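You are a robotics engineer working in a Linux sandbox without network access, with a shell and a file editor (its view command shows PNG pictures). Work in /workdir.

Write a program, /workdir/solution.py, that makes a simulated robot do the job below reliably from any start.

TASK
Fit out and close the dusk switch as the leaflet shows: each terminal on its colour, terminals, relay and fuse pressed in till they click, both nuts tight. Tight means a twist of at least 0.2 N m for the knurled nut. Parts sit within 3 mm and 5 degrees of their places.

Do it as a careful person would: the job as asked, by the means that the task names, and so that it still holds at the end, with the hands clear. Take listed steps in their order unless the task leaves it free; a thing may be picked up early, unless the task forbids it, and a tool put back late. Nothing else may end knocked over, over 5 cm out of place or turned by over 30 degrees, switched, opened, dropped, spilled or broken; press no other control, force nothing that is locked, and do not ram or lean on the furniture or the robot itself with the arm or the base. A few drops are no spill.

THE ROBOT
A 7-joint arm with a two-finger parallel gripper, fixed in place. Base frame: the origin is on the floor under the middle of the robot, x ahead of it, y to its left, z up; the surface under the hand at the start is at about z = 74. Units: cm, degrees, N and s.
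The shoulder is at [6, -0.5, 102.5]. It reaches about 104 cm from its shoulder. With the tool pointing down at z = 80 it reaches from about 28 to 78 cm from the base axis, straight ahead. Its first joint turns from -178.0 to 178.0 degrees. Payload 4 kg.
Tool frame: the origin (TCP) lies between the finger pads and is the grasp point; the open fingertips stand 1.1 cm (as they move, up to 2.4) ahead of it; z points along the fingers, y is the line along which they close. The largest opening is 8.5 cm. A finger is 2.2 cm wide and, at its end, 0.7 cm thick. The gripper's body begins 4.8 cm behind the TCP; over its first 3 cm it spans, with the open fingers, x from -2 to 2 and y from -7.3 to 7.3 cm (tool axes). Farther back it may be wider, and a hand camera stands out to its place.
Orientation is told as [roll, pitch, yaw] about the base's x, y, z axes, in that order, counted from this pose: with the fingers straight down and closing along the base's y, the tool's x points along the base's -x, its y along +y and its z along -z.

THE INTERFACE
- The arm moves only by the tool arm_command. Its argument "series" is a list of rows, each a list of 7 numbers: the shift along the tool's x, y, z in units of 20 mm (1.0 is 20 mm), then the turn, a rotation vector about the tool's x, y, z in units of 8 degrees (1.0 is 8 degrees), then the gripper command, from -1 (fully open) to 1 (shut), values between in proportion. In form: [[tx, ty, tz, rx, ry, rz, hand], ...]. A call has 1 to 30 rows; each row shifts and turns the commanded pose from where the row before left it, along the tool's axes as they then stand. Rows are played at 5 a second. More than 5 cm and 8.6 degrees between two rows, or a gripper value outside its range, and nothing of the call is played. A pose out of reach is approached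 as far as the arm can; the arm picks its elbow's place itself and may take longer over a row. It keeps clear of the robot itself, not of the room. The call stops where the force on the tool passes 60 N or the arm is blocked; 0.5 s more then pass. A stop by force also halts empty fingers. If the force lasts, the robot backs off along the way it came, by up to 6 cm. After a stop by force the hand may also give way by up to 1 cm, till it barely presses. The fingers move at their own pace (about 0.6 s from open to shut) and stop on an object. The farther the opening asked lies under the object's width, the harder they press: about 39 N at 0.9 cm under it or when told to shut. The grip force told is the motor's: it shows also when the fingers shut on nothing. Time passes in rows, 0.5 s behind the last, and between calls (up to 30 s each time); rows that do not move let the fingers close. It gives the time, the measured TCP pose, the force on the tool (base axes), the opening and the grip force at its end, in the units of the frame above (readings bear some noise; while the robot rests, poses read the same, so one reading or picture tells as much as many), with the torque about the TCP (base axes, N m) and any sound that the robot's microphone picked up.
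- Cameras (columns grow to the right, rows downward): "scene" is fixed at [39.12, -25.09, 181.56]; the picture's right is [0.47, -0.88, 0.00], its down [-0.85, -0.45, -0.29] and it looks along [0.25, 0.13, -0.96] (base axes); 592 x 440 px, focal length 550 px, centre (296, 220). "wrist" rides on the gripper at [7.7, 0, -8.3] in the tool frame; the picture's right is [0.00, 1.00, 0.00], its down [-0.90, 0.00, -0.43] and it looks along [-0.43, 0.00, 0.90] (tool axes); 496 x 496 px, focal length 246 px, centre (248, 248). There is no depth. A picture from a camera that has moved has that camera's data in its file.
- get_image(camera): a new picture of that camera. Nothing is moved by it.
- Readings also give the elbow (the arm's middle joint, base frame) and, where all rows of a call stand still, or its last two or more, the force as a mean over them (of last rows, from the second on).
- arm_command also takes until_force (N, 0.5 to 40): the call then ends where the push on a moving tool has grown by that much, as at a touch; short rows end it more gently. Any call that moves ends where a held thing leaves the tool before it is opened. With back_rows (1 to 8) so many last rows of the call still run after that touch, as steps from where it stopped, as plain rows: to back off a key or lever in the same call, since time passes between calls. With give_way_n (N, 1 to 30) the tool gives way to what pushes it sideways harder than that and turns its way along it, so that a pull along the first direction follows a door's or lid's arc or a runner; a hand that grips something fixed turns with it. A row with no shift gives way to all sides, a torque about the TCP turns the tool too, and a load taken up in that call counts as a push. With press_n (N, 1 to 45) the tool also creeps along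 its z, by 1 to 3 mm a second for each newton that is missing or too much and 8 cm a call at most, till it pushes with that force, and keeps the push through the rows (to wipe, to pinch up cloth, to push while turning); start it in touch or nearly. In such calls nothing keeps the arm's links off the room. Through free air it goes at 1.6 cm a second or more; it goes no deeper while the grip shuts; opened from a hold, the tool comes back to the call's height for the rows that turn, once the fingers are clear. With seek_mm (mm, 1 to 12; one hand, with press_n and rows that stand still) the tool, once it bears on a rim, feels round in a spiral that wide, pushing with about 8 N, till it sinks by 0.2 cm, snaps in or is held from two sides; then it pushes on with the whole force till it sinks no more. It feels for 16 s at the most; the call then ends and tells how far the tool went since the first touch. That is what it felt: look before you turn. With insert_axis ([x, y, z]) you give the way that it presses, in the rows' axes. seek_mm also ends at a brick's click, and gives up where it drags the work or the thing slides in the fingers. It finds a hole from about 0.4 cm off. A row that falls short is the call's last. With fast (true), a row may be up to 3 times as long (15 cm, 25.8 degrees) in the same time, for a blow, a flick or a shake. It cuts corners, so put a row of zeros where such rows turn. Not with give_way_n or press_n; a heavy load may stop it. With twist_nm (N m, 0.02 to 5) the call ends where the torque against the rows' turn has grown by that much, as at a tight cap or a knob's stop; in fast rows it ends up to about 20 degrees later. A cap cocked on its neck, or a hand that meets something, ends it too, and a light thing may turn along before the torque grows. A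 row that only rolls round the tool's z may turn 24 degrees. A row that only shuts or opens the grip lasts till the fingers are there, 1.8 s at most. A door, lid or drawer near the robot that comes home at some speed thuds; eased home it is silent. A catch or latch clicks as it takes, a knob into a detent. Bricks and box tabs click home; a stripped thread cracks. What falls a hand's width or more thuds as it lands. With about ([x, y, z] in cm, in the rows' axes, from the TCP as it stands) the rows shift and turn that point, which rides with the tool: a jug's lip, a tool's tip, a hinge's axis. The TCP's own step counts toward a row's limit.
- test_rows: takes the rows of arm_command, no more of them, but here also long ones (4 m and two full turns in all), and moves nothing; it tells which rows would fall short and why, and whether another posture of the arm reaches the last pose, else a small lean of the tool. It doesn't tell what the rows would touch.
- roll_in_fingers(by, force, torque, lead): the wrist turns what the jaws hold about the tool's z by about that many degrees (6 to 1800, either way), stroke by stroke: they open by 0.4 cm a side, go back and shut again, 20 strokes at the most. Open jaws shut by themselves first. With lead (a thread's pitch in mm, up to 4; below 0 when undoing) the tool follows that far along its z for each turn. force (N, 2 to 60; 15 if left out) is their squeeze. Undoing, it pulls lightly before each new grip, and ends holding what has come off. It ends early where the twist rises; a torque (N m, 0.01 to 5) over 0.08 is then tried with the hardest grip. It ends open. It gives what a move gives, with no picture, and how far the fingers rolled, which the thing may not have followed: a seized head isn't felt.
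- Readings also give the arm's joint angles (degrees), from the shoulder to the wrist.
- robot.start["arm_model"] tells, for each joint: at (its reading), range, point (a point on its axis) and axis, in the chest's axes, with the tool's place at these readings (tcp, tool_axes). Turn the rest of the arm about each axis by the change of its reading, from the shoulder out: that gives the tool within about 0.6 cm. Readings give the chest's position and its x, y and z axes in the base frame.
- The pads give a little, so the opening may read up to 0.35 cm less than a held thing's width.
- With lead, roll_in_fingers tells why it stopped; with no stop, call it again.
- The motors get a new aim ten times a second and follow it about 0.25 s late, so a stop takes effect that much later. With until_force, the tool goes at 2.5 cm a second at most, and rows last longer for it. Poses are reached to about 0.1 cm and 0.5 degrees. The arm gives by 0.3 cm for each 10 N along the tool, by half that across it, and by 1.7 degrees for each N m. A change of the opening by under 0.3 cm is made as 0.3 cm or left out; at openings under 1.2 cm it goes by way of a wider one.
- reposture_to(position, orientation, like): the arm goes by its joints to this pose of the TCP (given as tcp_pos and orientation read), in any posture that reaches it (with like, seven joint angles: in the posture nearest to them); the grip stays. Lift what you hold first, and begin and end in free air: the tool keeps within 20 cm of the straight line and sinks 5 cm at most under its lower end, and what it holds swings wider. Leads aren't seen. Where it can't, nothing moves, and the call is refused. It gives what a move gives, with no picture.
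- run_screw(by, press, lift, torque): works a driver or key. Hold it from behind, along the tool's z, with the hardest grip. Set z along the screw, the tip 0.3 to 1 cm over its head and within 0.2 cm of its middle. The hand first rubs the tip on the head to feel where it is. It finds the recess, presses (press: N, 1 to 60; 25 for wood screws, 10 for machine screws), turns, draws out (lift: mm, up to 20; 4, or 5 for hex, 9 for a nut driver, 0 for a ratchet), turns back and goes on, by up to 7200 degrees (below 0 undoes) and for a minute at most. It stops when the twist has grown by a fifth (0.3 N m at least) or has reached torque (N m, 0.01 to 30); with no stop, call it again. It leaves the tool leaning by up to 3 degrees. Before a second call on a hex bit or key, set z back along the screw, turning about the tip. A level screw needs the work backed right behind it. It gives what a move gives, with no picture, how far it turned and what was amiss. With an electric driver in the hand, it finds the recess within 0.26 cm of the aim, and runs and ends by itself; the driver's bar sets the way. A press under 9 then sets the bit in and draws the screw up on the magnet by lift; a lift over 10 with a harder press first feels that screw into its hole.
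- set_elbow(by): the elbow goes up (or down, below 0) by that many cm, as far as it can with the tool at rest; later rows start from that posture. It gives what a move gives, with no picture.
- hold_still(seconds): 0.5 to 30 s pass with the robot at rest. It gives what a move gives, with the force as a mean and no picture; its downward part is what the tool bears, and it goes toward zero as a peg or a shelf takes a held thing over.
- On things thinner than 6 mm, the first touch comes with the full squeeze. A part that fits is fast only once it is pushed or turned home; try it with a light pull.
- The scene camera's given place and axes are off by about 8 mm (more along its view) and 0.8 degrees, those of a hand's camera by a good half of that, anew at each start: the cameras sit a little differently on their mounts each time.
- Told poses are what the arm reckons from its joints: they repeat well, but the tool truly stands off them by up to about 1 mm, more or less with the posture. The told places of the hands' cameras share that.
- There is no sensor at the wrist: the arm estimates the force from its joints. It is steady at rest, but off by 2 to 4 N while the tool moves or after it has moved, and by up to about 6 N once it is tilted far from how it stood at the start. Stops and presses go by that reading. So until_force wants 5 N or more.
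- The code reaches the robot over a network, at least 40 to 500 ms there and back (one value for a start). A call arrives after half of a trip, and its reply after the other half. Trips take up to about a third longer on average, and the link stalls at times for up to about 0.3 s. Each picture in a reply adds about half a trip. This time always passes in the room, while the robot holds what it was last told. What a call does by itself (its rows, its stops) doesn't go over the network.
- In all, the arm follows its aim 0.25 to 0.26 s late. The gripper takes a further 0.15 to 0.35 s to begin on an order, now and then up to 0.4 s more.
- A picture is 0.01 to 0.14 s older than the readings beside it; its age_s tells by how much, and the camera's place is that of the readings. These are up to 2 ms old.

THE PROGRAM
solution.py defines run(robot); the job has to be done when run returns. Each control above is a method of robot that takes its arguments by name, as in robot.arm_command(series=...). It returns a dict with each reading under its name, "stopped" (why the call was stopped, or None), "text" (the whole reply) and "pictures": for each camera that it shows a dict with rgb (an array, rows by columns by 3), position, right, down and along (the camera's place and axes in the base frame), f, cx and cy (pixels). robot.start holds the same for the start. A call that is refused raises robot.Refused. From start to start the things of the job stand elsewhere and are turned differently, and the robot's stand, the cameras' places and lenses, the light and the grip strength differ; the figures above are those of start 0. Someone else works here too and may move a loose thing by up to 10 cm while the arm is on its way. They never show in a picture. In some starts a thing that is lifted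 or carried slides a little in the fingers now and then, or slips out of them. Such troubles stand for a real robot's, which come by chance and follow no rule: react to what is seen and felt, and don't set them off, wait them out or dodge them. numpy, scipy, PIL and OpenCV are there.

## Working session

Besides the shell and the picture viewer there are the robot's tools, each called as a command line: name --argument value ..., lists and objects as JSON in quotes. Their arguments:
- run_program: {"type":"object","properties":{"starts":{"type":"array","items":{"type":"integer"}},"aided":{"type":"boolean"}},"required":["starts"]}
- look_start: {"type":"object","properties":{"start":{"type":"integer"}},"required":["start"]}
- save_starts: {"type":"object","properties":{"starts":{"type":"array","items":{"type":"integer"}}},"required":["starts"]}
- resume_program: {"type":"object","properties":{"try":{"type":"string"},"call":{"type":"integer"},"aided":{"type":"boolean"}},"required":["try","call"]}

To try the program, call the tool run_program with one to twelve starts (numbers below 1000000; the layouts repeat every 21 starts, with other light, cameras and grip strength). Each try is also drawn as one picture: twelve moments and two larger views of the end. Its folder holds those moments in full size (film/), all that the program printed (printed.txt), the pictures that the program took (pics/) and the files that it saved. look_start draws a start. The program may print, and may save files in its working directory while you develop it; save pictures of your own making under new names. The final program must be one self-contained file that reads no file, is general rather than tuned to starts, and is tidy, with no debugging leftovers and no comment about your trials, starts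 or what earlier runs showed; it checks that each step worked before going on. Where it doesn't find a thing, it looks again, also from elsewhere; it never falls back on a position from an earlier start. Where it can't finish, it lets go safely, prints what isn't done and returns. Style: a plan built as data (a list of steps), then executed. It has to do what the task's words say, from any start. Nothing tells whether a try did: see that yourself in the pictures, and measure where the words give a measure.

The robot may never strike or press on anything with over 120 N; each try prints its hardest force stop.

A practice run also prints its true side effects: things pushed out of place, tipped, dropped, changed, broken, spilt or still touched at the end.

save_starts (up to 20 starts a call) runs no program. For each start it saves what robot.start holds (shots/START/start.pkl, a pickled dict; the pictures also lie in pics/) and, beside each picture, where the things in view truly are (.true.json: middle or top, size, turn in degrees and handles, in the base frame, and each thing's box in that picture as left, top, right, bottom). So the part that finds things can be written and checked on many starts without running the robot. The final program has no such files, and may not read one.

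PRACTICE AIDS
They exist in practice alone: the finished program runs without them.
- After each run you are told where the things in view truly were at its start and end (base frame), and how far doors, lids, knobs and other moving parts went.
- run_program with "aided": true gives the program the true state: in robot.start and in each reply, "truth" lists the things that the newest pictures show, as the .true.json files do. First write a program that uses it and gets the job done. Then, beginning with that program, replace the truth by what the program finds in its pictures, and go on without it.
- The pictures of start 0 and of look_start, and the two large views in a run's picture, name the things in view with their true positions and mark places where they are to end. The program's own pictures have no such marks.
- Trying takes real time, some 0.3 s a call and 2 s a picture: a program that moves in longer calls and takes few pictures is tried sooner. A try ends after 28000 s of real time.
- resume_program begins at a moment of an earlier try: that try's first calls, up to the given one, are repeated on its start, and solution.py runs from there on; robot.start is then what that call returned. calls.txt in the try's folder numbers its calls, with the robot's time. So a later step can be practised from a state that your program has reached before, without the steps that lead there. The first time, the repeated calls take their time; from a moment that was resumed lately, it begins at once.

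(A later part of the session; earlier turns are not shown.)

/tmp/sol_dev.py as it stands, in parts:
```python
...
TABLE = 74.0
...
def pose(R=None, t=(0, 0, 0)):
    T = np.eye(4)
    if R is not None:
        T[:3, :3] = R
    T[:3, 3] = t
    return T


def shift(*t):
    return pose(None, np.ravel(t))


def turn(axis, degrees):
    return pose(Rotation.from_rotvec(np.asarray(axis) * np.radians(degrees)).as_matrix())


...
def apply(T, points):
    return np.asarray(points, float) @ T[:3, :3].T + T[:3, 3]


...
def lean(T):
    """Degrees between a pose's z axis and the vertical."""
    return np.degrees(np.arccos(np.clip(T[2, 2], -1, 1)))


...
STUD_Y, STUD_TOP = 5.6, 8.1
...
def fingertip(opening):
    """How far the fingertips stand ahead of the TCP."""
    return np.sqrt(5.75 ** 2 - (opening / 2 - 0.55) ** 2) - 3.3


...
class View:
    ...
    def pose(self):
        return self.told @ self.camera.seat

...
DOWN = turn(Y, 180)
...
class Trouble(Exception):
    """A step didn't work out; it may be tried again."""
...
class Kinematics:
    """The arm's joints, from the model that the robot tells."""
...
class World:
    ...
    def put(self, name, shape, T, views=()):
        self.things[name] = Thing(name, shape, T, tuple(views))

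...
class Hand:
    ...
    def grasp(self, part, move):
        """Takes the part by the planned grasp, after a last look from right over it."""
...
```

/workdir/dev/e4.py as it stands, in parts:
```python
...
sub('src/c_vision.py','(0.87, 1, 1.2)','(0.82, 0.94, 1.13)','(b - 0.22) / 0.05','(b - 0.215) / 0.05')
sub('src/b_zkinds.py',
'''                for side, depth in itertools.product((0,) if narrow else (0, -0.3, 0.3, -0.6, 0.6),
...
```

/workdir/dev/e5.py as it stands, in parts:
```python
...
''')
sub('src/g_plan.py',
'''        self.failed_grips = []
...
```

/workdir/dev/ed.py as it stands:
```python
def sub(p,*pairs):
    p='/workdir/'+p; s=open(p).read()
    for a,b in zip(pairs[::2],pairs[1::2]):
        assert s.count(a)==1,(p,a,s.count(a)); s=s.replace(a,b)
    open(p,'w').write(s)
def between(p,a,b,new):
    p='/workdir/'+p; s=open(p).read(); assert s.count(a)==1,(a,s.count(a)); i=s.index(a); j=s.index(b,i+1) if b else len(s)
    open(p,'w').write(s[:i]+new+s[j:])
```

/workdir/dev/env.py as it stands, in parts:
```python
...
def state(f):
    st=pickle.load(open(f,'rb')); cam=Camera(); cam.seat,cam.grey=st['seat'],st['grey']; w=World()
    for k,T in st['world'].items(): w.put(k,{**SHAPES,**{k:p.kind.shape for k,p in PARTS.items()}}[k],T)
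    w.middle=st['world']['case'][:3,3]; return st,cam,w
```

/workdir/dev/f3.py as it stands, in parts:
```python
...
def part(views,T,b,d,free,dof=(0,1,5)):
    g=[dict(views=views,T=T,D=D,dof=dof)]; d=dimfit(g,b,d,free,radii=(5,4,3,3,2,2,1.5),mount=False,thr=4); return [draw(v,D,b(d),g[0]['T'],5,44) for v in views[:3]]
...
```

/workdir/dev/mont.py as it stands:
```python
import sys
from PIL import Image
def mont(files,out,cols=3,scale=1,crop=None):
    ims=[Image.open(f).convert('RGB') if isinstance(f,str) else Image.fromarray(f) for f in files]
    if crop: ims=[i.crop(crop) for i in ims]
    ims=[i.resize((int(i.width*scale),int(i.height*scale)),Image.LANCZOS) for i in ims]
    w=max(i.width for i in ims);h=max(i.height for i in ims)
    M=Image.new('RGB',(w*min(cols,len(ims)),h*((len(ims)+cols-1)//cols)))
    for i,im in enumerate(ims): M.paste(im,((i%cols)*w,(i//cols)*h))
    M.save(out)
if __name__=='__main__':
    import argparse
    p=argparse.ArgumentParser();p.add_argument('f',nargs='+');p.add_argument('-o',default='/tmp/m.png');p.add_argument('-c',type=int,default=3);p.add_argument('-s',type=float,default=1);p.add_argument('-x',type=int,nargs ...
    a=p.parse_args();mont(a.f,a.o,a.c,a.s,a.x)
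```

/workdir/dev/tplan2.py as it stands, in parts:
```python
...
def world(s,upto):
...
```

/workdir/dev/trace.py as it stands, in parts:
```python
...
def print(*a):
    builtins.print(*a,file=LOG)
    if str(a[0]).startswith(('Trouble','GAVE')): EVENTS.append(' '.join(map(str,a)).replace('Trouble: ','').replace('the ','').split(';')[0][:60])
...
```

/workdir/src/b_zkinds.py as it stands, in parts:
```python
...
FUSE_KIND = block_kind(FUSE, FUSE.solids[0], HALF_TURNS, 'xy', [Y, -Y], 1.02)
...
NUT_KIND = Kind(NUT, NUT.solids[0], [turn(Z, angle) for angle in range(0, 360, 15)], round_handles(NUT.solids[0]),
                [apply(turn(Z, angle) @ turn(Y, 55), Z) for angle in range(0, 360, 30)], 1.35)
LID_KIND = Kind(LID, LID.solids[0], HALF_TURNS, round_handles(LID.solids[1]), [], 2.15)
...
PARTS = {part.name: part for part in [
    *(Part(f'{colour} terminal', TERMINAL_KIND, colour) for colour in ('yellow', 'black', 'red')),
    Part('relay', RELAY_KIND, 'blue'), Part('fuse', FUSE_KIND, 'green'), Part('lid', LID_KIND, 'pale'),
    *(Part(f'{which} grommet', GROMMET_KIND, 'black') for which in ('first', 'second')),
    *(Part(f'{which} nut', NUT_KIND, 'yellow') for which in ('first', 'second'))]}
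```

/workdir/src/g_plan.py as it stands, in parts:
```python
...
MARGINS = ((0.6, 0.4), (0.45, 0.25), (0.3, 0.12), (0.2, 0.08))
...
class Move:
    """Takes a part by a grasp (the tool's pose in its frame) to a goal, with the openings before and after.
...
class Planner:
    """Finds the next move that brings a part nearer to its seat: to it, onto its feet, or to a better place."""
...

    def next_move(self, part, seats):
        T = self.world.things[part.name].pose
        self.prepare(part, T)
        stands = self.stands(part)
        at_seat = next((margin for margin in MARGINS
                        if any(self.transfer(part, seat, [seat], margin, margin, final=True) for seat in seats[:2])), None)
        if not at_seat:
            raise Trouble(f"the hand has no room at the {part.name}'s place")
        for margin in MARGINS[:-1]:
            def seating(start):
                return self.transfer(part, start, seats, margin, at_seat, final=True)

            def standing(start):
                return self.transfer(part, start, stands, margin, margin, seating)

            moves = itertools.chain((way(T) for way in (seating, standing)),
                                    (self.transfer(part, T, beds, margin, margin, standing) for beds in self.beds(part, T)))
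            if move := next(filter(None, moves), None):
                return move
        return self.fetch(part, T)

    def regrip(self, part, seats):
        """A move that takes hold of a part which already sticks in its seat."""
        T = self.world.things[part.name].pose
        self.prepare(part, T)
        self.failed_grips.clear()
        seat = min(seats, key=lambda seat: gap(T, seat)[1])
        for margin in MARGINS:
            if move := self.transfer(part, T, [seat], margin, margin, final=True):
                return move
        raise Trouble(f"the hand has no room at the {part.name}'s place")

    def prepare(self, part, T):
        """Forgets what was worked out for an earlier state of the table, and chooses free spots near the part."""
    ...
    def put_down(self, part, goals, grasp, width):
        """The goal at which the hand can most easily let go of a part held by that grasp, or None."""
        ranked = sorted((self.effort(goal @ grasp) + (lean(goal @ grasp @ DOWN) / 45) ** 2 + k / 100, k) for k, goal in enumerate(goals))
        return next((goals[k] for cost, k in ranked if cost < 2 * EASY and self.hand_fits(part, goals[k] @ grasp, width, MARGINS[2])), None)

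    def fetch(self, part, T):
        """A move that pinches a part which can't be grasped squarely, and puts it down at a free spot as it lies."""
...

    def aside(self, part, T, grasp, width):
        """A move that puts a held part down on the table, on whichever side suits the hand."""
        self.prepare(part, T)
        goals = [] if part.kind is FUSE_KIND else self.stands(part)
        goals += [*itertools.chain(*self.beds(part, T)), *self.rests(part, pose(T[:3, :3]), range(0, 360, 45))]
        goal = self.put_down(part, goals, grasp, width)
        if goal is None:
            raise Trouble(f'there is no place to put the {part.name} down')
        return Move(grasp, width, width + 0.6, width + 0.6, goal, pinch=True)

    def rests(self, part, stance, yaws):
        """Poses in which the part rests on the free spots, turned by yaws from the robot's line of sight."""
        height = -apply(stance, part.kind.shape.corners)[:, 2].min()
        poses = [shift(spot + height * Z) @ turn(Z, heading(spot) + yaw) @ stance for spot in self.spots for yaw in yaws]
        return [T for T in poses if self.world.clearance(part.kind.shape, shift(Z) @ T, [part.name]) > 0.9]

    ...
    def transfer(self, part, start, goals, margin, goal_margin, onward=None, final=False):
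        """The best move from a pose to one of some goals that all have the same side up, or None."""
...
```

```bash
cd /workdir; cat dev/tplan.py dev/fake.py dev/drops.py dev/env.py dev/ed.py dev/p.sh dev/build.py
```

```text
from env import *
out=pickle.load(open('loc.pkl','rb')); start=pickle.load(open('/workdir/shots/0/start.pkl','rb'))
SEATS={s.part.name:s.seat for s in make_plan(dict(zip(('yellow','black','red'),BAYS_X)))} or {'relay':shift(3,1.5,4.18),'fuse':shift(3,-2.2,3.88),'first grommet':shift(6.8,0,2.95),'second grommet':shift(-6.8,0,2.95),'lid':shift(0,0,4),'first nut':shift(0,5.6,7.75),'second nut':shift(0,-5.6,7.75)}
class A: pass
for d in RUNS:
    if len(sys.argv)>1 and d.split('start')[1] not in sys.argv[1].split(','): continue
    L,tr,cam,w=setup(d); a=A(); a.world=w; a.kinematics=Kinematics(start,w); pl=Planner(a)
    for (r,tag),(col,m,T) in out.items():
        if r==d and m>.8:
            p=[p for p in PARTS.values() if p.kind is NAMES[tag[0]][0] and p.colour==col and p.name not in w.things]
            if p: w.put(p[0].name,p[0].kind.shape,T)
    msg=[]
    for n,seat in SEATS.items():
        if n not in w.things: continue
        p=PARTS[n]; seat=w.things['case'].pose@seat; m=n.split()[-1][:4]+':'; t0=time.time()
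        for i in range(5):
            T=w.things[n].pose
            try: mv=pl.next_move(p,[seat@t for t in p.kind.twins])
            except Trouble: m+='FAIL'; break
            m+='P'*mv.pinch+'%d>%d%s'%(round(lean(T@mv.grasp@DOWN)),round(lean(mv.goal@mv.grasp@DOWN)),{1.2:'',.9:'!',.6:'!!',.4:'!!!'}[round(mv.opening-mv.width,1)]+{1.2:'',.9:'?',.6:'??',.4:'???'}[round(mv.release-mv.width,1)])+(',' if not mv.final else ''); w.put(n,p.kind.shape,laid_level(p.kind,mv.goal,w) if mv.pinch else mv.goal)
            if mv.final: break
        w.put(n,p.kind.shape,seat); msg.append(m+('(%ds)'%(time.time()-t0) if time.time()-t0>4 else ''))
    print(d.split('start')[1],*msg)
from env import *
class FakeRobot:
    class Refused(Exception): pass
    def __init__(s,start): s.start=start; s.log=[]
    def reposture_to(s,position,orientation,like):
        s.log.append(np.round(like)); return {'tcp_pos':position,'orientation':orientation,'joint angles':like,'gripper_width':3.8,'stopped':None}
def fake_arm(st,w,q,opening=3.8):
    a=Arm(FakeRobot(st['start']),w); T=a.kinematics.forward(np.array([q]))[0][0]
    a.reading={'tcp_pos':T[:3,3],'orientation':Rotation.from_matrix((T@DOWN)[:3,:3]).as_euler('xyz',degrees=True),'joint angles':q,'gripper_width':opening,'stopped':None}
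    return a
from env import *
ALL={**SHAPES,**{k:p.kind.shape for k,p in PARTS.items()}}
def mkview(d,cam):
    v=View.__new__(View); v.__dict__.update(d); v.rgb=d['rgb'].astype('f4')+.5; v.camera=cam; v.tints={}; v.novelty=1; return v
def load(f):
    d=pickle.load(open(f,'rb')); cam=Camera(); cam.seat,cam.grey=d['seat'],d['grey']; w=World()
    for k,T in d['world'].items(): w.put(k,ALL[k],T)
    w.middle=d['world']['case'][:3,3]; d['w']=w
    for k in('refs','now','close'): d[k]=[mkview(v,cam) for v in d[k]]
    if d['part']=='lid': d['true']=next(x for x in d['truth'] if 'sensor' in x['name'])
    return d
def drops(*words):
    for f in sorted(glob.glob('../runs/*/drop_*.pkl')):
        d=load(f); d['tag']=f[8:].replace('_start','/').split('/drop')[0]
        if not words or any(x in d['part'] for x in words): yield d
import sys,pickle,glob,json,time,os; sys.path.insert(0,'/workdir/dev')
import build; open('/tmp/sol_dev.py','w').write(build.source()); sys.path.insert(0,'/tmp')
sys.dont_write_bytecode=True
from sol_dev import *
import sol_dev as S
from mont import mont
np.set_printoptions(precision=2,suppress=True,linewidth=170)
def draw(view,items,s=3,half=60,centre=None):
    c=view.pixels(items[0][1][:3,3] if centre is None else np.array(centre,float))
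    A=np.array([[s,0,(half-c[0])*s],[0,s,(half-c[1])*s]])
    im=cv2.warpAffine(np.clip(view.rgb*(0.75+0.25*view.free[...,None]),0,255).astype('u1'),A,(int(2*half*s),int(2*half*s)),flags=cv2.INTER_CUBIC)
    for sh,T in items:
        P,_=sh.seen_from(apply(inv(T),view.eye))
        for u in view.pixels(apply(T,P))@A[:,:2].T+A[:,2]:
            cv2.circle(im,tuple(np.round(np.clip(u,-1e4,1e4)).astype(int)),0 if s<4 else 1,(255,0,255),-1)
    return im
def loadrun(d,cam=None):
    log,truth=pickle.load(open(d+'/log.pkl','rb')); cam=cam or Camera()
    F=sorted(glob.glob(d+'/pics/*wrist.png'))[1:]; assert len(F)==len(log),(len(F),len(log))
    class Lazy(dict):
        def __missing__(s,k):
            p=json.load(open(s['f'][:-4]+'.json')); p['rgb']=cv2.imread(s['f'])[...,::-1].copy()
            s['v']=View(p,cam,s['tool'],s['opening']); return s['v']
    return [Lazy(l,f=f) for l,f in zip(log,F)],truth,cam
RUNS=sorted(glob.glob('/workdir/runs/00[56]_start*'),key=lambda d:int(d.split('start')[1]))
SHAPES={'case':CASE,'leaflet':LEAFLET,'lid':LID,'electrics board':ELECTRICS_BOARD,'closing board':CLOSING_BOARD}
def setup(d):
    L,tr,cam=loadrun(d); seat,grey,P=pickle.load(open('/workdir/dev/big.pkl','rb'))[d]; cam.seat,cam.grey=seat,grey
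    w=World()
    for k,T in P.items(): w.put(k,SHAPES[k],T)
    w.middle=P['case'][:3,3]
    return L,tr,cam,w
NAMES={'rail terminal':(TERMINAL_KIND,['red','yellow','black']),'plug-in relay':(RELAY_KIND,['blue']),'plug-in fuse':(FUSE_KIND,['green']),'slide-in grommet':(GROMMET_KIND,['black']),'knurled nut':(NUT_KIND,['yellow'])}

def pic(f,cam,opening=2.4):
    p=json.load(open(f[:-4]+'.json')); p['rgb']=cv2.imread(f)[...,::-1].copy()
    T=pose(Rotation.from_matrix(np.array([p['right'],p['down'],p['along']]).T).as_matrix(),p['position'])
    return View(p,cam,T@inv(CAMERA_IN_TOOL),opening)
def state(f):
    st=pickle.load(open(f,'rb')); cam=Camera(); cam.seat,cam.grey=st['seat'],st['grey']; w=World()
    for k,T in st['world'].items(): w.put(k,{**SHAPES,**{k:p.kind.shape for k,p in PARTS.items()}}[k],T)
    w.middle=st['world']['case'][:3,3]; return st,cam,w
def sub(p,*pairs):
    p='/workdir/'+p; s=open(p).read()
    for a,b in zip(pairs[::2],pairs[1::2]):
        assert s.count(a)==1,(p,a,s.count(a)); s=s.replace(a,b)
    open(p,'w').write(s)
def between(p,a,b,new):
    p='/workdir/'+p; s=open(p).read(); assert s.count(a)==1,(a,s.count(a)); i=s.index(a); j=s.index(b,i+1) if b else len(s)
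    open(p,'w').write(s[:i]+new+s[j:])
#!/bin/bash
# p.sh RUN [from-pattern] : compact log
f=$(ls -d /workdir/runs/$1*| head -1)/printed.txt
[ -f ${f%/*}/log.txt ] && f=${f%/*}/log.txt
sed -n "/${2:-.}/,\$p" $f | sed -e 's/ it found no way there; nothing moved//; s/stopped in row [0-9]*: the force on the tool changed by as much as was asked/TOUCH/; s/; the commanded pose is now the meas[a-z ]*//; s/the tool went since the first touch/went/; s/  */ /g; s/\[ /[/g; s/ \]/]/g; s/ terminal/T/g' | cut -c1-${W:-200}
import glob,sys,base64,zlib
def source(extra=()):
    return '\n\n'.join(open(f).read() for f in sorted(glob.glob('/workdir/src/*.py'))+list(extra))
if __name__=='__main__':
    st=[a for a in sys.argv[1:] if a.endswith('.pkl')]; ex=[a for a in sys.argv[1:] if a.endswith('.py')]
    s=source(ex)
    if ex: s+='\nSTATE=%r\n'%(base64.b64encode(zlib.compress(open(st[0],'rb').read())).decode() if st else None)
    if ex: s+='ONLY=%r\n'%[a for a in sys.argv[1:] if '.' not in a]
    open('/workdir/solution.py','w').write(s)
```

```bash
cd /workdir; cat dev/trace.py dev/x1.py dev/xdrop.py; W=170 dev/p.sh 023_start2 | tail -40
```

```text
# dev tracing
import pickle,time,base64,zlib
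np.set_printoptions(precision=2,suppress=True,linewidth=200)
import builtins,traceback
LOG=open('log.txt','w',buffering=1); EVENTS=[]
def print(*a):
    builtins.print(*a,file=LOG)
    if str(a[0]).startswith(('Trouble','GAVE')): EVENTS.append(' '.join(map(str,a)).replace('Trouble: ','').replace('the ','').split(';')[0][:60])
KNOWN={'stops so far','hardest press of base, trunk or arm so far','clock','tcp_pos','orientation','wrist_force','mean force','moment','gripper_width','finger_force','joint angles','elbow',"joints allow a turn about the tool's z of",'chest position','chest axes'}
class Spy:
    def __init__(s,robot,n=0):
        s.r=robot; s.n=n; s.start=robot.start; s.Refused=robot.Refused; s.verbose=False; s.truth=None
    def __getattr__(s,k):
        def f(**a):
            try: r=getattr(s.r,k)(**a)
            except s.Refused as e:
                print(' REFUSED',k,e,'from',np.round(s.last['joint angles']),np.round(s.last['tcp_pos']),'to',np.round(a.get('like',0)),np.round(a.get('position',0))); raise
            s.n+=1
            if 'tcp_pos' in r: s.last=r
            if r.get('truth'): s.truth=r['truth']
            odd=[l for l in r['text'].split('\n') if l.strip() and l.split(':')[0] not in KNOWN]
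            if (s.verbose or odd) and k!='get_image':
                print(f" #{s.n} {k[:4]}",{q:v for q,v in a.items() if q not in('series','like','position','orientation','insert_axis')} or '',np.array(r['tcp_pos']),'F',np.round(r['wrist_force']),'w',r['gripper_width'],' / '.join(odd).split('; the commanded')[0][:200] if len(odd)==1 else ' / '.join(o[:170] for o in odd))
            return r
        return f
def overlay(view,items,centre,s=3,half=70):
    c=view.pixels(np.array(centre,float)); A=np.array([[s,0,(half-c[0])*s],[0,s,(half-c[1])*s]])
    im=cv2.warpAffine(np.clip(view.rgb*(0.7+0.3*view.free[...,None]),0,255).astype('u1'),A,(int(2*half*s),int(2*half*s)),flags=cv2.INTER_CUBIC)
    for (sh,T),col in zip(items,[(255,0,255),(0,255,255)]):
        for u in view.pixels(apply(T,sh.seen_from(apply(inv(T),view.eye))[0]))@A[:,:2].T+A[:,2]: cv2.circle(im,tuple(np.round(np.clip(u,-1e4,1e4)).astype(int)),1,col,-1)
    return im
def true_near(spy,p,word):
    c=[x for x in spy.truth or [] if word in x['name']]
    x=min(c,key=lambda x:np.linalg.norm(p-x['centre']),default=None)
    return f"true{np.array(x['centre'])-p} tilt{x['tilt']}" if x else ''
def wrap(cls,name,after=None,before=None):
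    f=getattr(cls,name)
    def g(self,*a,**k):
        b=before(self,*a,**k) if before else None
        r=f(self,*a,**k)
        if after: after(self,r,b,*a,**k)
        return r
    setattr(cls,name,g)
def keep_view(self,r,b): self.last=r
wrap(Arm,'picture',keep_view)
def after_sight(self,r,b,part,move,host=None):
    a=self.arm; T=a.tool@a.load.pose; sp=a.robot; v=a.last
    d=a.load.pose@inv(b[0]); m=f"#{sp.n} sight {part.name} d{(a.load.pose-b[0])[:3,3]} ry{np.degrees(Rotation.from_matrix(d[:3,:3]).as_rotvec()[1]):.1f} e{edge_support(part.kind.shape,T,[v]):.2f} {true_near(sp,apply(T,part.kind.shape.middle),part.name.split()[-1])}/{lean(T):.0f}"
    it=[(part.kind.shape,T)]
    if host:
        h=self.world.things[host]; it.append((h.shape,h.pose)); m+=f" host d{(h.pose-b[1])[:3,3]} {heading(h.pose[:3,0])-heading(b[1][:3,0]):.1f} e{edge_support(h.shape,h.pose,[v],[Thing('',part.kind.shape,T),*self.world.others(host)]):.2f}"
    print(m); cv2.imwrite(f'ov_{sp.n:04d}.png',overlay(v,it,T[:3,3],*((3,70) if part.name!='lid' else (1.2,175)))[...,::-1])
    pickle.dump(dict(told=v.told,seat=v.camera.seat,grey=v.camera.grey,rgb=v.rgb.astype('u1'),tool=v.tool,opening=a.opening,f=v.f,centre=v.centre,before=b[0],after=a.load.pose,part=part.name,host=host,world={k:t.pose for k,t in self.world.things.items()},truth=sp.truth),open(f'sight_{sp.n:04d}.pkl','wb'))
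wrap(Hand,'sight',after_sight,lambda self,part,move,host=None:(self.arm.load.pose.copy(),self.world.things[host].pose.copy() if host else None))
def after_plan(self,m,b,part,seats):
    T=self.world.things[part.name].pose
    print(f"plan {part.name} at{T[:3,3]} lean{lean(T):.0f} w{m.width:.1f}/{m.opening:.1f}/{m.release:.1f} tilt {lean(T@m.grasp@DOWN):.0f}>{lean(m.goal@m.grasp@DOWN):.0f} goal{m.goal[:3,3]} lean{lean(m.goal):.0f}",'FINAL'*m.final+'PINCH'*m.pinch,'%.0fs'%(time.process_time()-b))
wrap(Planner,'next_move',after_plan,lambda *a:time.process_time())
def save(job,tag):
    a=job.arm; n=a.robot.n
    pickle.dump(dict(n=n,world={k:t.pose for k,t in job.world.things.items()},seat=a.camera.seat,grey=a.camera.grey,asked=a.asked,load=a.load and (a.load.name,a.load.pose),fitted=job.scout.fitted,bays=job.scout.bays,start={k:v for k,v in job.first.items() if k not in('pictures','truth','text')}),open(f'state_{n}.pkl','wb'))
    print(f'== {tag} #{n} clock {a.reading["clock"]:.0f} cpu {time.process_time():.0f}')
ALL={'case':CASE,'leaflet':LEAFLET,**BOARDS,**{k:p.kind.shape for k,p in PARTS.items()}}
def make(robot,state=None):
    spy=Spy(robot)
    if state:
        st=pickle.loads(zlib.decompress(base64.b64decode(state))); spy.start=st['start']; spy.n=st['n']
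    job=Job(spy); job.first=spy.start
    if state:
        a=job.arm; a.reading=robot.start if 'tcp_pos' in robot.start else a.reading
        for k,T in st['world'].items(): job.world.put(k,ALL[k],T)
        job.world.middle=st['world']['case'][:3,3]
        a.camera.seat,a.camera.grey,a.asked=st['seat'],st['grey'],st['asked']; job.scout.fitted,job.scout.bays=dict(st['fitted']),st['bays']
        if st['load']: a.load=Thing(st['load'][0],ALL[st['load'][0]],st['load'][1])
    return job

def after_inspect(self,r,b,part):
    t=self.world.things.get(part.name); sp=self.arm.robot
    if t is None: print(f'#{sp.n} inspect {part.name} GONE from {b[:3,3]}'); return
    c=self.world.things['case'].pose; loc=(inv(c)@t.pose)[:3,3]
    m=refit(part.kind,part.colour,t.pose,t.views,self.world,[part.name],(0,)*6)[0]
    print(f"#{sp.n} inspect {part.name} m{m:.2f}/{len(t.views)} d{(t.pose-b)[:3,3]} lean{lean(t.pose):.1f}",f'incase{loc} yaw{heading((inv(c)@t.pose)[:3,0]):.1f}' if np.abs(loc[:2]).max()<8 else '',true_near(sp,apply(t.pose,part.kind.shape.middle),part.name.split()[-1]))
    cv2.imwrite(f'in_{sp.n:04d}.png',np.hstack([overlay(v,[(t.shape,t.pose)],t.pose[:3,3],*((2.5,45) if part.name!='lid' else (1,150))) for v in t.views[:4]])[...,::-1])
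wrap(Scout,'inspect',after_inspect,lambda self,part:self.world.things[part.name].pose.copy())

def before_still(self,name,views):
    if name=='closing board':
        c=self.world.things['case']; s,T=best_fit(CASE,[c.pose],views,blockers=self.world.others('case')); print(f'#{self.arm.robot.n} round: case support {s:.2f}',np.round(gap(T,c.pose),2),'missing',[p.name for p in self.missing()] if len(self.missing())<8 else 'all')
wrap(Scout,'still_there',None,before_still)
def after_ident(self,r,b,colour,spot,views=()):
    sp=self.arm.robot; new=[k for k in self.world.things if k not in b]
    print(f'#{sp.n} identify {colour} {spot}',*[f"{k} lean{lean(self.world.things[k].pose):.0f} {true_near(sp,apply(self.world.things[k].pose,PARTS[k].kind.shape.middle),k.split()[-1])}" for k in new] or ['no'])
wrap(Scout,'identify',after_ident,lambda self,*a,**k:set(self.world.things))
DROPS=False; PARTS_GONE=set()
def vd(v): return {k:(x.astype('u1') if k=='rgb' else x) for k,x in vars(v).items() if k not in('tints','camera','novelty')}
def dump(scout,tag,**k):
    a=scout.arm; pickle.dump(dict(k,world={n:t.pose for n,t in scout.world.things.items()},fitted=dict(scout.fitted),seat=a.camera.seat,grey=a.camera.grey,truth=a.robot.truth,missing=[p.name for p in scout.missing()]),open(f'{tag}_{a.robot.n:04d}.pkl','wb'))
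def run_(robot):
    job=make(robot,STATE); a=job.arm; sp=a.robot
    def loud(on): return lambda self,*x,**k:setattr(sp,'verbose',on)
    def after_align(self,r,b,part,move,host,h): sp.verbose=bool(host); sp.ref=r[:3,3]; sp.verbose and print('  goal tool',r[:3,3])
    wrap(Hand,'align',after_align,loud(False)); wrap(Hand,'let_go',loud(False)); wrap(Hand,'recover',None,loud(False))
    wrap(Hand,'press',loud(False),loud(True))
    def ch(self,part,move):
        if not -.15<a.opening-move.width<.15: print('  hold',a.opening,move.width,a.reading['finger_force'])
    wrap(Hand,'check_hold',None,ch)
    wrap(Job,'screw_on',None,loud(True))
    wrap(Job,'do',lambda self,r,b,step:save(job,step.part.name))
    if DROPS: arm_drops(job)
    if STATE: job.scout.view_case()
    if not STATE:
        a.go_home(); job.persist(job.scout.survey); print(job.scout.bays,[p.name for p in job.scout.missing()]); save(job,'survey')
    for step in make_plan(job.scout.bays):
        if (not ONLY or step.part.name.split()[-1] in ONLY) and step.part.name not in job.scout.fitted and not (job.persist(functools.partial(job.do,step)) and job.persist(job.scout.view_case)):
            print('GAVE UP',step.part.name)
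            if not DROPS: break
            with contextlib.suppress(Trouble): job.hand.recover(); job.scout.view_case()
            PARTS_GONE.add(step.part.name); job.world.things.pop(step.part.name,None)
    job.withdraw(); builtins.print('fitted',len(job.scout.fitted),'calls',sp.n,'clock',a.reading['clock'],'cpu',time.process_time())
def run(robot):
    try: run_(robot)
    except Exception as e: print(traceback.format_exc()); builtins.print('CRASH',repr(e))
    builtins.print(' | '.join(EVENTS)[:600])
DROPS=True; ATTEMPTS=4; MOST_BUMPS=6
def arm_drops(job):
    a=job.arm; sp=a.robot; rng=np.random.default_rng(int(abs(sp.start['tcp_pos'][0])*1000)); seen=set()
    miss=Scout.missing; Scout.missing=lambda self:[p for p in miss(self) if p.name not in PARTS_GONE]
    def before(self,part,move,host):
        if move.final and part.name not in seen:
            seen.add(part.name)
            if rng.random()<(0.5 if part.name!='lid' else 0.7):
                self.carry(move,part.kind.entry+0.4)
                a.line(shift(*rng.normal(size=2)*2.0,1)@a.tool); a.grip(a.opening+1.5); a.rest(5); a.load=None; a.rise(6)
                refs=job.world.things['case'].views; now=[]
                for r in refs: a.travel(r.tool); now.append(a.picture())
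                word=part.name.split()[-1]; known=[t.pose[:3,3] for t in job.world.others() if t.name in PARTS and t.name.endswith(word)]
                c=[x for x in sp.truth or [] if word in x['name'] and all(np.linalg.norm(k-x['centre'])>.7 for k in known)]
                x=min(c,key=lambda x:np.linalg.norm(job.world.middle-x['centre']),default=None); close=[]
                if x:
                    print(f"DROP {part.name} incase",apply(inv(job.world.things['case'].pose),x['centre']),'tilt',x['tilt'])
                    close=list(itertools.islice(job.scout.close_ups(np.array(x['centre']),17 if word!='lid' else 28),4))
                else: print('DROP',part.name,'unseen')
                dump(job.scout,'drop',part=part.name,refs=[vd(v) for v in refs],now=[vd(v) for v in now],close=[vd(v) for v in close],true=x,start={k:v for k,v in job.first.items() if k not in('pictures','truth','text')})
                raise Trouble('DROP '+part.name)
    wrap(Hand,'insert',None,before)
 #2035 roll {'by': 1800, 'force': 15, 'torque': 0.35, 'lead': 1.0} [63.8 -3.01 83.45] F [2. 0. -0.] w 3.81 fingers rolled: 900.0 / strokes: 6
 #2036 roll {'by': 1800, 'force': 15, 'torque': 0.35, 'lead': 1.0} [63.75 -2.92 83.25] F [3. -1. -2.] w 3.81 fingers rolled: 501.0 / strokes: 5 / stopped: the twist at th
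 #2037 roll {'by': 1800, 'force': 15, 'torque': 0.35, 'lead': 1.0} [63.76 -2.92 83.25] F [1. 1. -0.] w 3.85 fingers rolled: 1.0 / strokes: 2 / stopped: the twist at the w
 #2038 arm_ [63.75 -2.92 83.25] F [1. 1. 0.] w 3.85 
 #2039 arm_ [63.68 -3. 88.81] F [2. -0. -2.] w 3.85 
#2045 inspect first nut m0.94/2 d[0.03 -0.01 0.22] lean0.0 incase[0.02 5.65 7.84] yaw61.1 true[0.02 -0.1 -0.01] tilt0
== first nut #2045 clock 3927 cpu 112
#2065 inspect second nut m1.09/2 d[0. -0.01 0.04] lean18.8 true[-0.04 0. -0.] tilt17
plan second nut at[49.46 -22.49 75.14] lean19 w2.6/3.8/3.8 tilt 19>0 goal[69.91 -12.34 81.67] lean0 FINAL 0s
#2078 sight second nut d[-0.04 0.01 -0.] ry1.1 e0.76 true[-0.04 0.01 0.06] tilt17/17
#2081 sight second nut d[0.05 0.01 0.] ry0.0 e0.64 true[-0.03 0.02 0.07] tilt2/0 host d[-0.06 0.02 -0.02] -0.2 e0.69
#2084 sight second nut d[0. 0.01 0.] ry-0.5 e0.71 true[-0.03 -0.08 0.06] tilt2/1 host d[-0. 0.02 0.] 0.0 e0.71
#2090 sight second nut d[-0.05 0.01 0.] ry6.4 e0.72 true[0.04 0. 0.12] tilt7/7 host d[-0. -0.02 -0.01] -0.0 e0.75
#2096 sight second nut d[-0.07 -0.02 0.] ry8.1 e0.67 true[-0.08 -0.03 0.08] tilt9/8 host d[0.03 -0.01 0.01] 0.0 e0.72
#2102 sight second nut d[-0.05 0. -0.] ry1.7 e0.72 true[-0.09 -0.11 0.1] tilt2/2 host d[-0.01 0.03 0.03] 0.0 e0.71
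 goal tool [69.3 -12.69 83.58]
 #2107 arm_ {'until_force': 8} [69.38 -12.63 85.27] F [1. 2. 3.] w 2.53 TOUCH
 #2108 arm_ {'press_n': 12, 'seek_mm': 3} [69.51 -12.48 85.05] F [-1. 1. 7.] w 2.53 went: [0.14, 0.18, -0.18]
 #2109 arm_ [69.35 -12.61 86.08] F [1. 3. -1.] w 2.53 
#2113 sight second nut d[-0.02 0. -0.28] ry10.5 e0.67 true[-0.08 -0.04 0.03] tilt10/11 host d[-0. -0.01 -0.] -0.0 e0.61
#2119 sight second nut d[-0.06 0. -0.] ry-0.3 e0.66 true[-0.07 -0.1 0.06] tilt2/1 host d[0.01 0.01 0.03] 0.0 e0.64
#2125 sight second nut d[0.02 0. 0.] ry0.1 e0.66 true[-0.04 -0.07 -0.01] tilt2/0 host d[-0.01 -0.02 -0.02] -0.0 e0.64
#2131 sight second nut d[-0.01 -0. -0.] ry0.1 e0.65 true[-0.09 -0.09 0.] tilt2/0 host d[0. 0. -0.] 0.0 e0.63
 goal tool [69.08 -12.86 83.15]
 #2136 arm_ {'until_force': 8} [69.22 -12.83 85.03] F [0. 2. 3.] w 2.53 TOUCH
 #2137 arm_ {'press_n': 12, 'seek_mm': 3} [69.34 -12.75 85.] F [-2. 3. 8.] w 2.53 went: [0.16, 0.07, -0.04]
 #2138 arm_ [69.3 -12.93 86.02] F [2. 2. -0.] w 2.53 
#2141 sight second nut d[-0.01 0.01 -0.] ry1.1 e0.70 true[-0.07 -0.07 0.08] tilt2/1 host d[0.01 0.03 0.] -0.0 e0.64
#2147 sight second nut d[0.01 -0. 0.] ry-0.3 e0.65 true[-0.12 -0.11 0.04] tilt1/0 host d[-0. -0.03 -0.01] 0.0 e0.64
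#2153 sight second nut d[-0.01 -0. -0.] ry-0.0 e0.65 true[-0.03 -0.08 0.01] tilt1/0 host d[-0.01 -0. 0.01] 0.0 e0.64
#2159 sight second nut d[0. -0. -0.] ry0.1 e0.63 true[-0.06 -0.07 0.02] tilt1/0 host d[-0. -0.01 -0.] -0.0 e0.67
 goal tool [69.06 -12.88 83.12]
 #2164 arm_ {'until_force': 8} [69.05 -12.83 85.] F [-1. 2. 4.] w 2.53 TOUCH
 #2165 arm_ {'press_n': 12, 'seek_mm': 3} [68.79 -13.06 84.94] F [0. 1. 9.] w 2.53 went: [-0.3, -0.24, -0.05]
 #2166 arm_ [68.7 -13.01 86.02] F [2. 1. 0.] w 2.53 
Trouble: the second nut doesn't enter its place
Trouble: there is no place to put the second nut down
Trouble: there is no place to put the second nut down
Trouble: there is no place to put the second nut down
GAVE UP second nut
```

```bash
cd /workdir; W=150 dev/p.sh 023_start2 | grep -E "Trouble|GAVE|DROP|==" ; ls runs/023_start2/ov_21*; ls runs/023_start2 | grep -v -E "^(ov|in|sight)_" | tr '\n' ' '
```

```text
== survey #125 clock 267 cpu 18
== blackT #209 clock 406 cpu 20
== redT #306 clock 557 cpu 23
DROP yellowT incase [2.07 1.92 3.48] tilt 90
Trouble: DROP yellowT
== yellowT #574 clock 1048 cpu 37
DROP relay incase [2.62 13.28 1.35] tilt 96
Trouble: DROP relay
== relay #838 clock 1507 cpu 48
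Trouble: the fuse can't be turned upright
DROP fuse incase [2.77 -0.78 3.28] tilt 180
Trouble: DROP fuse
== fuse #1326 clock 2345 cpu 82
== first grommet #1464 clock 2537 cpu 86
DROP second grommet incase [-19.24 -1.48 0.67] tilt 90
Trouble: DROP second grommet
== second grommet #1620 clock 2846 cpu 93
DROP lid incase [-6.83 0.05 3.08] tilt 0
Trouble: DROP lid
Trouble: the lid isn't where it was
Trouble: the lid isn't where it was
Trouble: the lid isn't where it was
GAVE UP lid
== first nut #2045 clock 3927 cpu 112
Trouble: the second nut doesn't enter its place
Trouble: there is no place to put the second nut down
Trouble: there is no place to put the second nut down
Trouble: there is no place to put the second nut down
GAVE UP second nut
runs/023_start2/ov_2102.png
runs/023_start2/ov_2113.png
runs/023_start2/ov_2119.png
runs/023_start2/ov_2125.png
runs/023_start2/ov_2131.png
runs/023_start2/ov_2141.png
runs/023_start2/ov_2147.png
runs/023_start2/ov_2153.png
runs/023_start2/ov_2159.png
calls.txt drop_0407.pkl drop_0696.pkl drop_1164.pkl drop_1527.pkl drop_1711.pkl film film.png log.txt pics printed.txt solution.py state_125.pkl state_1326.pkl state_1464.pkl state_1620.pkl state_2045.pkl state_209.pkl state_306.pkl state_574.pkl state_838.pkl 
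```

```bash
cd /workdir; W=170 dev/p.sh 023_start2 "== relay" | grep -v "^ #" | head -70
```

```text
== relay #838 clock 1507 cpu 48
#857 inspect fuse m1.16/2 d[0.04 -0.01 -0.03] lean90.0 true[-0.08 0.03 -0.02] tilt90
plan fuse at[63.92 19.38 75.32] lean90 w2.9/3.5/3.5 tilt 5>5 goal[48. -2.11 74.42] lean90 2s
#871 sight fuse d[-0.03 0.02 0.] ry2.2 e0.79 true[-0.07 0.06 0.08] tilt90/88
#875 sight fuse d[0.01 -0. 0.] ry-0.2 e0.73 true[-0.05 0.03 0.08] tilt92/90
#885 inspect fuse m1.02/2 d[0.05 -0.04 -0.07] lean90.0 true[-0.03 0.07 0.03] tilt90
plan fuse at[48.08 -2.16 74.37] lean90 w2.9/4.1/4.1 tilt 0>0 goal[48. -2.11 74.42] lean90 1s
#896 sight fuse d[-0.04 0.01 0.] ry3.6 e0.83 true[0.02 0.11 0.1] tilt90/86
#900 sight fuse d[0. 0.01 0.] ry0.4 e0.77 true[-0.03 0.11 0.14] tilt94/90
#913 inspect fuse m1.01/2 d[0.04 0.05 -0.05] lean90.0 true[-0.08 0.02 0.01] tilt90
plan fuse at[48.03 -2.12 74.39] lean90 w2.9/4.1/4.1 tilt 0>0 goal[45. -11.11 74.42] lean90 1s
#924 sight fuse d[-0.01 0.01 0.] ry3.1 e0.84 true[0.01 0.03 0.14] tilt90/87
#930 sight fuse d[-0.03 0. 0.] ry1.1 e0.78 true[-0.03 0.02 0.09] tilt93/89
#943 inspect fuse m0.98/2 d[0.01 0.07 -0.03] lean90.0 true[0. 0.08 -0.01] tilt90
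plan fuse at[45.04 -11.07 74.41] lean90 w2.9/4.1/4.1 tilt 0>0 goal[45. -11.11 74.42] lean90 1s
#957 sight fuse d[-0.04 0.01 0.] ry5.0 e0.84 true[-0.04 0.04 0.11] tilt90/85
#961 sight fuse d[0.03 0.01 0.] ry0.4 e0.70 true[0. 0.07 0.12] tilt95/89
#974 inspect fuse m1.01/2 d[0.03 -0.03 -0.13] lean90.0 true[-0.03 0.07 0.] tilt90
plan fuse at[45.07 -11.16 74.4] lean90 w2.9/4.1/4.1 tilt 0>0 goal[39. -26.11 74.42] lean90 1s
#986 sight fuse d[-0. 0.01 0.] ry4.5 e0.92 true[-0.04 0.03 0.08] tilt90/85
#990 sight fuse d[-0. 0.01 0.] ry0.6 e0.82 true[0.01 0.07 0.17] tilt94/89
#1003 inspect fuse m1.13/2 d[-0.01 0.01 -0.11] lean90.0 true[0.03 0.03 0.02] tilt90
plan fuse at[38.97 -26.06 74.38] lean90 w2.9/4.1/4.1 tilt 0>0 goal[39. -26.11 74.42] lean90 1s
#1017 sight fuse d[0.04 0.01 0.] ry0.6 e0.76 true[-0.05 -0.01 0.06] tilt90/89
#1021 sight fuse d[0. 0.01 0.] ry-0.2 e0.84 true[0. 0.05 0.06] tilt91/90
#1034 inspect fuse m1.14/2 d[-0.04 -0.13 0.03] lean90.0 true[0.01 0.07 -0.] tilt90
plan fuse at[39. -26.21 74.4] lean90 w2.9/4.1/4.1 tilt 0>0 goal[36. -32.11 74.42] lean90 1s
#1048 sight fuse d[0.04 0.01 0.] ry0.3 e0.76 true[0.02 0. 0.04] tilt90/90
#1053 sight fuse d[0.03 0.02 0.] ry-0.1 e0.84 true[0.02 0.02 0.03] tilt90/90
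#1066 inspect fuse m1.15/2 d[-0.04 0.01 0.03] lean90.0 true[0.04 0.01 -0.03] tilt90
plan fuse at[35.93 -32.18 74.43] lean90 w2.9/4.1/4.1 tilt 60>30 goal[67.74 12.8 77.08] lean0 1s
#1079 sight fuse d[0.03 0.01 0.] ry0.0 e0.82 true[-0.02 0.01 -0.03] tilt90/90
#1083 sight fuse d[0.02 0.03 0.01] ry-1.4 e0.80 true[-0.02 -0.01 0.03] tilt1/1 host d[0.03 0.01 -0.04] 0.0 e0.89
#1086 sight fuse d[-0.04 -0.01 0.] ry-0.0 e0.89 true[-0.04 -0.03 -0.05] tilt1/0 host d[-0. -0.01 0.02] -0.0 e0.84
#1090 sight fuse d[0.05 0.01 0.01] ry-0.1 e0.87 true[-0.02 0.01 0.03] tilt2/0 host d[-0. -0.01 -0.02] -0.0 e0.84
 goal tool [65.97 12.86 79.12]
Trouble: the fuse can't be turned upright
#1111 round: case support 0.84 [0.12 0.06] missing []
#1118 inspect fuse m1.16/2 d[0.03 -0.03 -0.1] lean0.0 true[-0.11 -0.01 0.11] tilt0
plan fuse at[67.81 12.71 77.] lean0 w2.9/4.1/4.1 tilt 0>0 goal[70.47 -7.96 77.8] lean0 FINAL 1s
#1132 sight fuse d[-0.05 0.01 -0.] ry-2.2 e0.71 true[0.05 0.03 0.08] tilt0/2
DROP fuse incase [2.77 -0.78 3.28] tilt 180
Trouble: DROP fuse
#1178 round: case support 0.81 [0.11 0.26] missing ['fuse']
#1193 identify green [69.2 -7.2 77.2] fuse lean180 true[0.02 0.04 0.03] tilt180
#1200 inspect fuse m0.80/2 d[0.03 -0.01 -0.01] lean180.0 incase[2.75 -0.82 2.73] yaw-9.3 true[-0.01 0.04 0.04] tilt180
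plan fuse at[69.51 -6.94 76.65] lean180 w2.9/3.3/3.5 tilt 0>0 goal[39. 27.89 75.08] lean180 PINCH 7s
 hold 2.4 2.934037281400645 40.0
 hold 2.4 2.934037281400645 40.7
#1220 inspect fuse m0.99/2 d[-0.02 0.07 0.07] lean180.0 true[-0.01 0. -0.02] tilt180
plan fuse at[39.01 28. 75.11] lean180 w2.9/4.1/4.1 tilt 30>60 goal[39. 15.89 74.42] lean90 1s
#1231 sight fuse d[-0.05 0.01 0.] ry-1.7 e0.66 true[0.03 0.02 0.] tilt180/178
#1236 sight fuse d[0. 0.01 0.] ry-1.2 e0.78 true[-0.03 0.02 0.02] tilt88/91
#1248 inspect fuse m1.13/2 d[0. 0.02 -0.03] lean90.0 true[-0.02 -0.04 -0.09] tilt90
plan fuse at[39.05 15.87 74.49] lean90 w2.9/4.1/4.1 tilt 60>30 goal[67.68 12.75 77.04] lean0 1s
#1263 sight fuse d[0.01 0.02 0.] ry-1.4 e0.79 true[0.01 0.04 0.] tilt90/89
 REFUSED reposture_to from [95. 33. 30. 118. 33. 74. -144.] [31. 14. 96.] to [-2. 42. -30. 98. 65. 32. 107.] [66. 13. 86.]
#1268 sight fuse d[0.06 -0.01 0.01] ry-0.3 e0.73 true[0.07 -0.03 0.01] tilt2/0 host d[0.1 0. -0.] -0.0 e0.86
#1271 sight fuse d[0.02 0.01 0.] ry-0.4 e0.82 true[0.1 0.03 -0.07] tilt2/1 host d[-0. 0.02 -0.] 0.0 e0.85
#1277 sight fuse d[-0.03 -0. 0.] ry0.1 e0.82 true[0.04 -0.06 -0.01] tilt2/0 host d[0. 0. 0.01] 0.0 e0.84
 goal tool [66.06 12.87 79.11]
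#1290 inspect fuse m1.15/2 d[0.06 -0.03 -0.12] lean0.0 true[-0.02 -0.02 0.08] tilt0
plan fuse at[67.82 12.72 77.03] lean0 w2.9/4.1/4.1 tilt 0>0 goal[70.47 -7.96 77.8] lean0 FINAL 1s
#1307 sight fuse d[-0.04 0.01 0.] ry-1.4 e0.73 true[0.04 0.05 0.03] tilt0/2
#1310 sight fuse d[-0.02 -0. -0.] ry0.2 e0.68 true[0.03 -0.04 0.09] tilt2/0 host d[0.01 0.08 -0.02] 0.0 e0.89
#1313 sight fuse d[-0.03 0. -0.] ry0.6 e0.55 true[0.02 0.03 0.03] tilt1/1 host d[-0.01 -0.02 -0.] 0.0 e0.88
#1318 sight fuse d[-0.03 0. -0.] ry-0.5 e0.67 true[0.07 -0.03 0.05] tilt0/1 host d[-0.02 0.01 -0.02] 0.0 e0.84
 goal tool [70.79 -8.4 80.23]
== fuse #1326 clock 2345 cpu 82
#1345 inspect first grommet m1.07/2 d[0.02 -0.05 -0.02] lean90.0 true[0.02 -0.02 -0.04] tilt90
```

```bash
cd /workdir/dev; cat > /tmp/e.py <<'EOF'
from ed import *
between('src/g_plan.py','    def next_move(self, part, seats):','    def regrip(','''    def next_move(self, part, seats):
        """The roomiest move; but for a part that has just been put down, the one that gets it farthest."""
        T = self.world.things[part.name].pose
        T = shift(0, 0, max(0, TABLE - apply(T, part.kind.shape.corners)[:, 2].min())) @ T
        self.prepare(part, T)
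        stands = self.stands(part)
        at_seat = next((margin for margin in MARGINS
                        if any(self.transfer(part, seat, [seat], margin, margin, final=True) for seat in seats[:2])), None)
        if not at_seat:
            raise Trouble(f"the hand has no room at the {part.name}'s place")

        def seating(margin, start):
            return self.transfer(part, start, seats, margin, at_seat, final=True)

        def standing(margin, start):
            return self.transfer(part, start, stands, margin, margin, functools.partial(seating, margin))

        def bedding(margin, start):
            moves = (self.transfer(part, start, beds, margin, margin, functools.partial(standing, margin))
                     for beds in self.beds(part, start))
            return next(filter(None, moves), None)

        ways = seating, standing, bedding
        options = list(itertools.product(MARGINS[:-1], ways))
        if self.used_spots and np.linalg.norm(self.used_spots[-1] - T[:3, 3]) < 1.5:
            options.sort(key=lambda option: ways.index(option[1]))
        return next(filter(None, (way(margin, T) for margin, way in options)), None) or self.fetch(part, T)

''')
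between('src/g_plan.py','    def aside(self','    def rests(','''    def aside(self, part, T, grasp, width):
        """A move that puts a held part down on whichever side suits the hand, or lets it go just over the table."""
        self.prepare(part, T)
        goals = [] if part.kind is FUSE_KIND else self.stands(part)
        goals += [*itertools.chain(*self.beds(part, T)), *self.rests(part, pose(T[:3, :3]), range(0, 360, 45))]
        for height in (0, 0.4, 1, 2.5):
            goal = self.put_down(part, [shift(height * Z) @ goal for goal in goals], grasp, width)
            if goal is not None:
                return Move(grasp, width, width + 0.6, width + 0.6, goal, pinch=True)
        raise Trouble(f'there is no place to put the {part.name} down')

''')
sub('src/b_zkinds.py','''[apply(turn(Z, angle) @ turn(Y, 55), Z) for angle in range(0, 360, 30)], 1.35)''',
'''[apply(turn(Z, angle) @ turn(Y, tilt), Z) for tilt in (55, 90) for angle in range(0, 360, 30)], 1.35)''')
EOF
python3 /tmp/e.py; cat > tnut.py <<'EOF'
from env import *
class A: pass
rng=np.random.default_rng(0)
for f in sorted(glob.glob('../runs/021_*/state_*.pkl')):
    st,cam,w=state(f)
    if 'lid' not in st['fitted'] or 'first nut' in st['fitted']: continue
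    a=A(); a.world=w; a.kinematics=Kinematics(st['start'],w); pl=Planner(a); p=PARTS['first nut']; n=p.name
    seat=w.things['case'].pose@shift(0,STUD_Y,7.75)
    for where in ('table','lid'):
        T=(shift(*(w.middle[:2]+(-15,rng.uniform(-10,10))),74.5) if where=='table' else w.things['case'].pose@shift(4,2,7.3))@turn(X,180)@turn(Z,rng.uniform(0,360))
        w.put(n,p.kind.shape,T); m=''; t0=time.time(); pl.used_spots.clear()
        for i in range(5):
            T=w.things[n].pose
            try: mv=pl.next_move(p,[seat@t for t in p.kind.twins])
            except Trouble as e: m+='FAIL'; break
            m+='P'*mv.pinch+'[%d] %d>%d %.1f/%.1f '%(lean(T),round(lean(T@mv.grasp@DOWN)),round(lean(mv.goal@mv.grasp@DOWN)),mv.opening-mv.width,mv.release-mv.width)+'depth %.2f, '%(np.linalg.norm((mv.grasp@shift(0,0,fingertip(mv.width)))[:3,3])); w.put(n,p.kind.shape,mv.goal); pl.used_spots.append(mv.goal[:3,3])
            if mv.final: break
        print(f.split('/')[2],where,m,'%.0fs'%(time.time()-t0),flush=True)
EOF
timeout 550 python3 tnut.py
```

```text
021_start11 table P[180] 0>0 0.9/0.6 depth 0.30, P[180] 0>0 0.9/0.6 depth 0.30, P[180] 0>0 0.9/0.6 depth 0.30, P[180] 0>0 0.9/0.6 depth 0.30, P[180] 0>0 0.9/0.6 depth 0.30,  2s
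021_start11 lid P[179] 0>0 0.9/0.6 depth 0.30, P[179] 0>0 0.9/0.6 depth 0.30, P[179] 0>0 0.9/0.6 depth 0.30, P[179] 0>0 0.9/0.6 depth 0.30, P[179] 0>0 0.9/0.6 depth 0.30,  1s
021_start12 table P[179] 0>0 0.9/0.6 depth 0.30, P[179] 0>0 0.9/0.6 depth 0.30, P[179] 0>0 0.9/0.6 depth 0.30, P[179] 0>0 0.9/0.6 depth 0.30, P[179] 0>0 0.9/0.6 depth 0.30,  1s
021_start12 lid P[179] 0>0 0.9/0.6 depth 0.30, P[179] 0>0 0.9/0.6 depth 0.30, P[179] 0>0 0.9/0.6 depth 0.30, P[179] 0>0 0.9/0.6 depth 0.30, P[179] 0>0 0.9/0.6 depth 0.30,  2s
021_start13 table P[179] 0>0 0.9/0.6 depth 0.30, P[179] 0>0 0.9/0.6 depth 0.30, P[179] 0>0 0.9/0.6 depth 0.30, P[179] 0>0 0.9/0.6 depth 0.30, P[179] 0>0 0.9/0.6 depth 0.30,  2s
021_start13 lid P[179] 0>0 0.9/0.6 depth 0.30, P[179] 0>0 0.9/0.6 depth 0.30, P[179] 0>0 0.9/0.6 depth 0.30, P[179] 0>0 0.9/0.6 depth 0.30, P[179] 0>0 0.9/0.6 depth 0.30,  2s
021_start14 table P[180] 0>0 0.9/0.6 depth 0.30, P[180] 0>0 0.9/0.6 depth 0.30, P[180] 0>0 0.9/0.6 depth 0.30, P[179] 0>0 0.9/0.6 depth 0.30, P[179] 0>0 0.9/0.6 depth 0.30,  2s
021_start14 lid P[179] 0>0 0.9/0.6 depth 0.30, P[179] 0>0 0.9/0.6 depth 0.30, P[179] 0>0 0.9/0.6 depth 0.30, P[179] 0>0 0.9/0.6 depth 0.30, P[179] 0>0 0.9/0.6 depth 0.30,  2s
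021_start15 table P[180] 0>0 0.9/0.6 depth 0.30, P[180] 0>0 0.9/0.6 depth 0.30, P[180] 0>0 0.9/0.6 depth 0.30, P[180] 0>0 0.9/0.6 depth 0.30, P[180] 0>0 0.9/0.6 depth 0.30,  2s
021_start15 lid P[179] 0>0 0.9/0.6 depth 0.30, P[179] 0>0 0.9/0.6 depth 0.30, P[179] 0>0 0.9/0.6 depth 0.30, P[179] 0>0 0.9/0.6 depth 0.30, P[179] 0>0 0.9/0.6 depth 0.30,  2s
021_start16 table P[180] 0>0 0.9/0.6 depth 0.30, P[180] 0>0 0.9/0.6 depth 0.30, P[180] 0>0 0.9/0.6 depth 0.30, P[180] 0>0 0.9/0.6 depth 0.30, P[180] 0>0 0.9/0.6 depth 0.30,  2s
021_start16 lid P[179] 0>0 0.9/0.6 depth 0.30, P[179] 0>0 0.9/0.6 depth 0.30, P[179] 0>0 0.9/0.6 depth 0.30, P[179] 0>0 0.9/0.6 depth 0.30, P[179] 0>0 0.9/0.6 depth 0.30,  2s
021_start17 table P[179] 0>0 0.9/0.6 depth 0.30, P[180] 0>0 0.9/0.6 depth 0.30, P[180] 0>0 0.9/0.6 depth 0.30, P[180] 0>0 0.9/0.6 depth 0.30, P[179] 0>0 0.9/0.6 depth 0.30,  2s
021_start17 lid P[179] 0>0 0.9/0.6 depth 0.30, P[179] 0>0 0.9/0.6 depth 0.30, P[179] 0>0 0.9/0.6 depth 0.30, P[179] 0>0 0.9/0.6 depth 0.30, P[179] 0>0 0.9/0.6 depth 0.30,  2s
021_start18 table P[180] 0>0 0.9/0.6 depth 0.30, P[180] 0>0 0.9/0.6 depth 0.30, P[180] 0>0 0.9/0.6 depth 0.30, P[180] 0>0 0.9/0.6 depth 0.30, P[180] 0>0 0.9/0.6 depth 0.30,  2s
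021_start18 lid P[179] 0>0 0.9/0.6 depth 0.30, P[179] 0>0 0.9/0.6 depth 0.30, P[179] 0>0 0.9/0.6 depth 0.30, P[179] 0>0 0.9/0.6 depth 0.30, P[179] 0>0 0.9/0.6 depth 0.30,  2s
021_start3 table P[180] 0>0 0.9/0.6 depth 0.30, P[180] 0>0 0.9/0.6 depth 0.30, P[180] 0>0 0.9/0.6 depth 0.30, P[180] 0>0 0.9/0.6 depth 0.30, P[179] 0>0 0.9/0.6 depth 0.30,  2s
021_start3 lid P[179] 0>0 0.9/0.6 depth 0.30, P[179] 0>0 0.9/0.6 depth 0.30, P[179] 0>0 0.9/0.6 depth 0.30, P[179] 0>0 0.9/0.6 depth 0.30, P[179] 0>0 0.9/0.6 depth 0.30,  2sTraceback (most recent call last):
  File "/tmp/e.py", line 1, in <module>
    from ed import *
ModuleNotFoundError: No module named 'ed'
```

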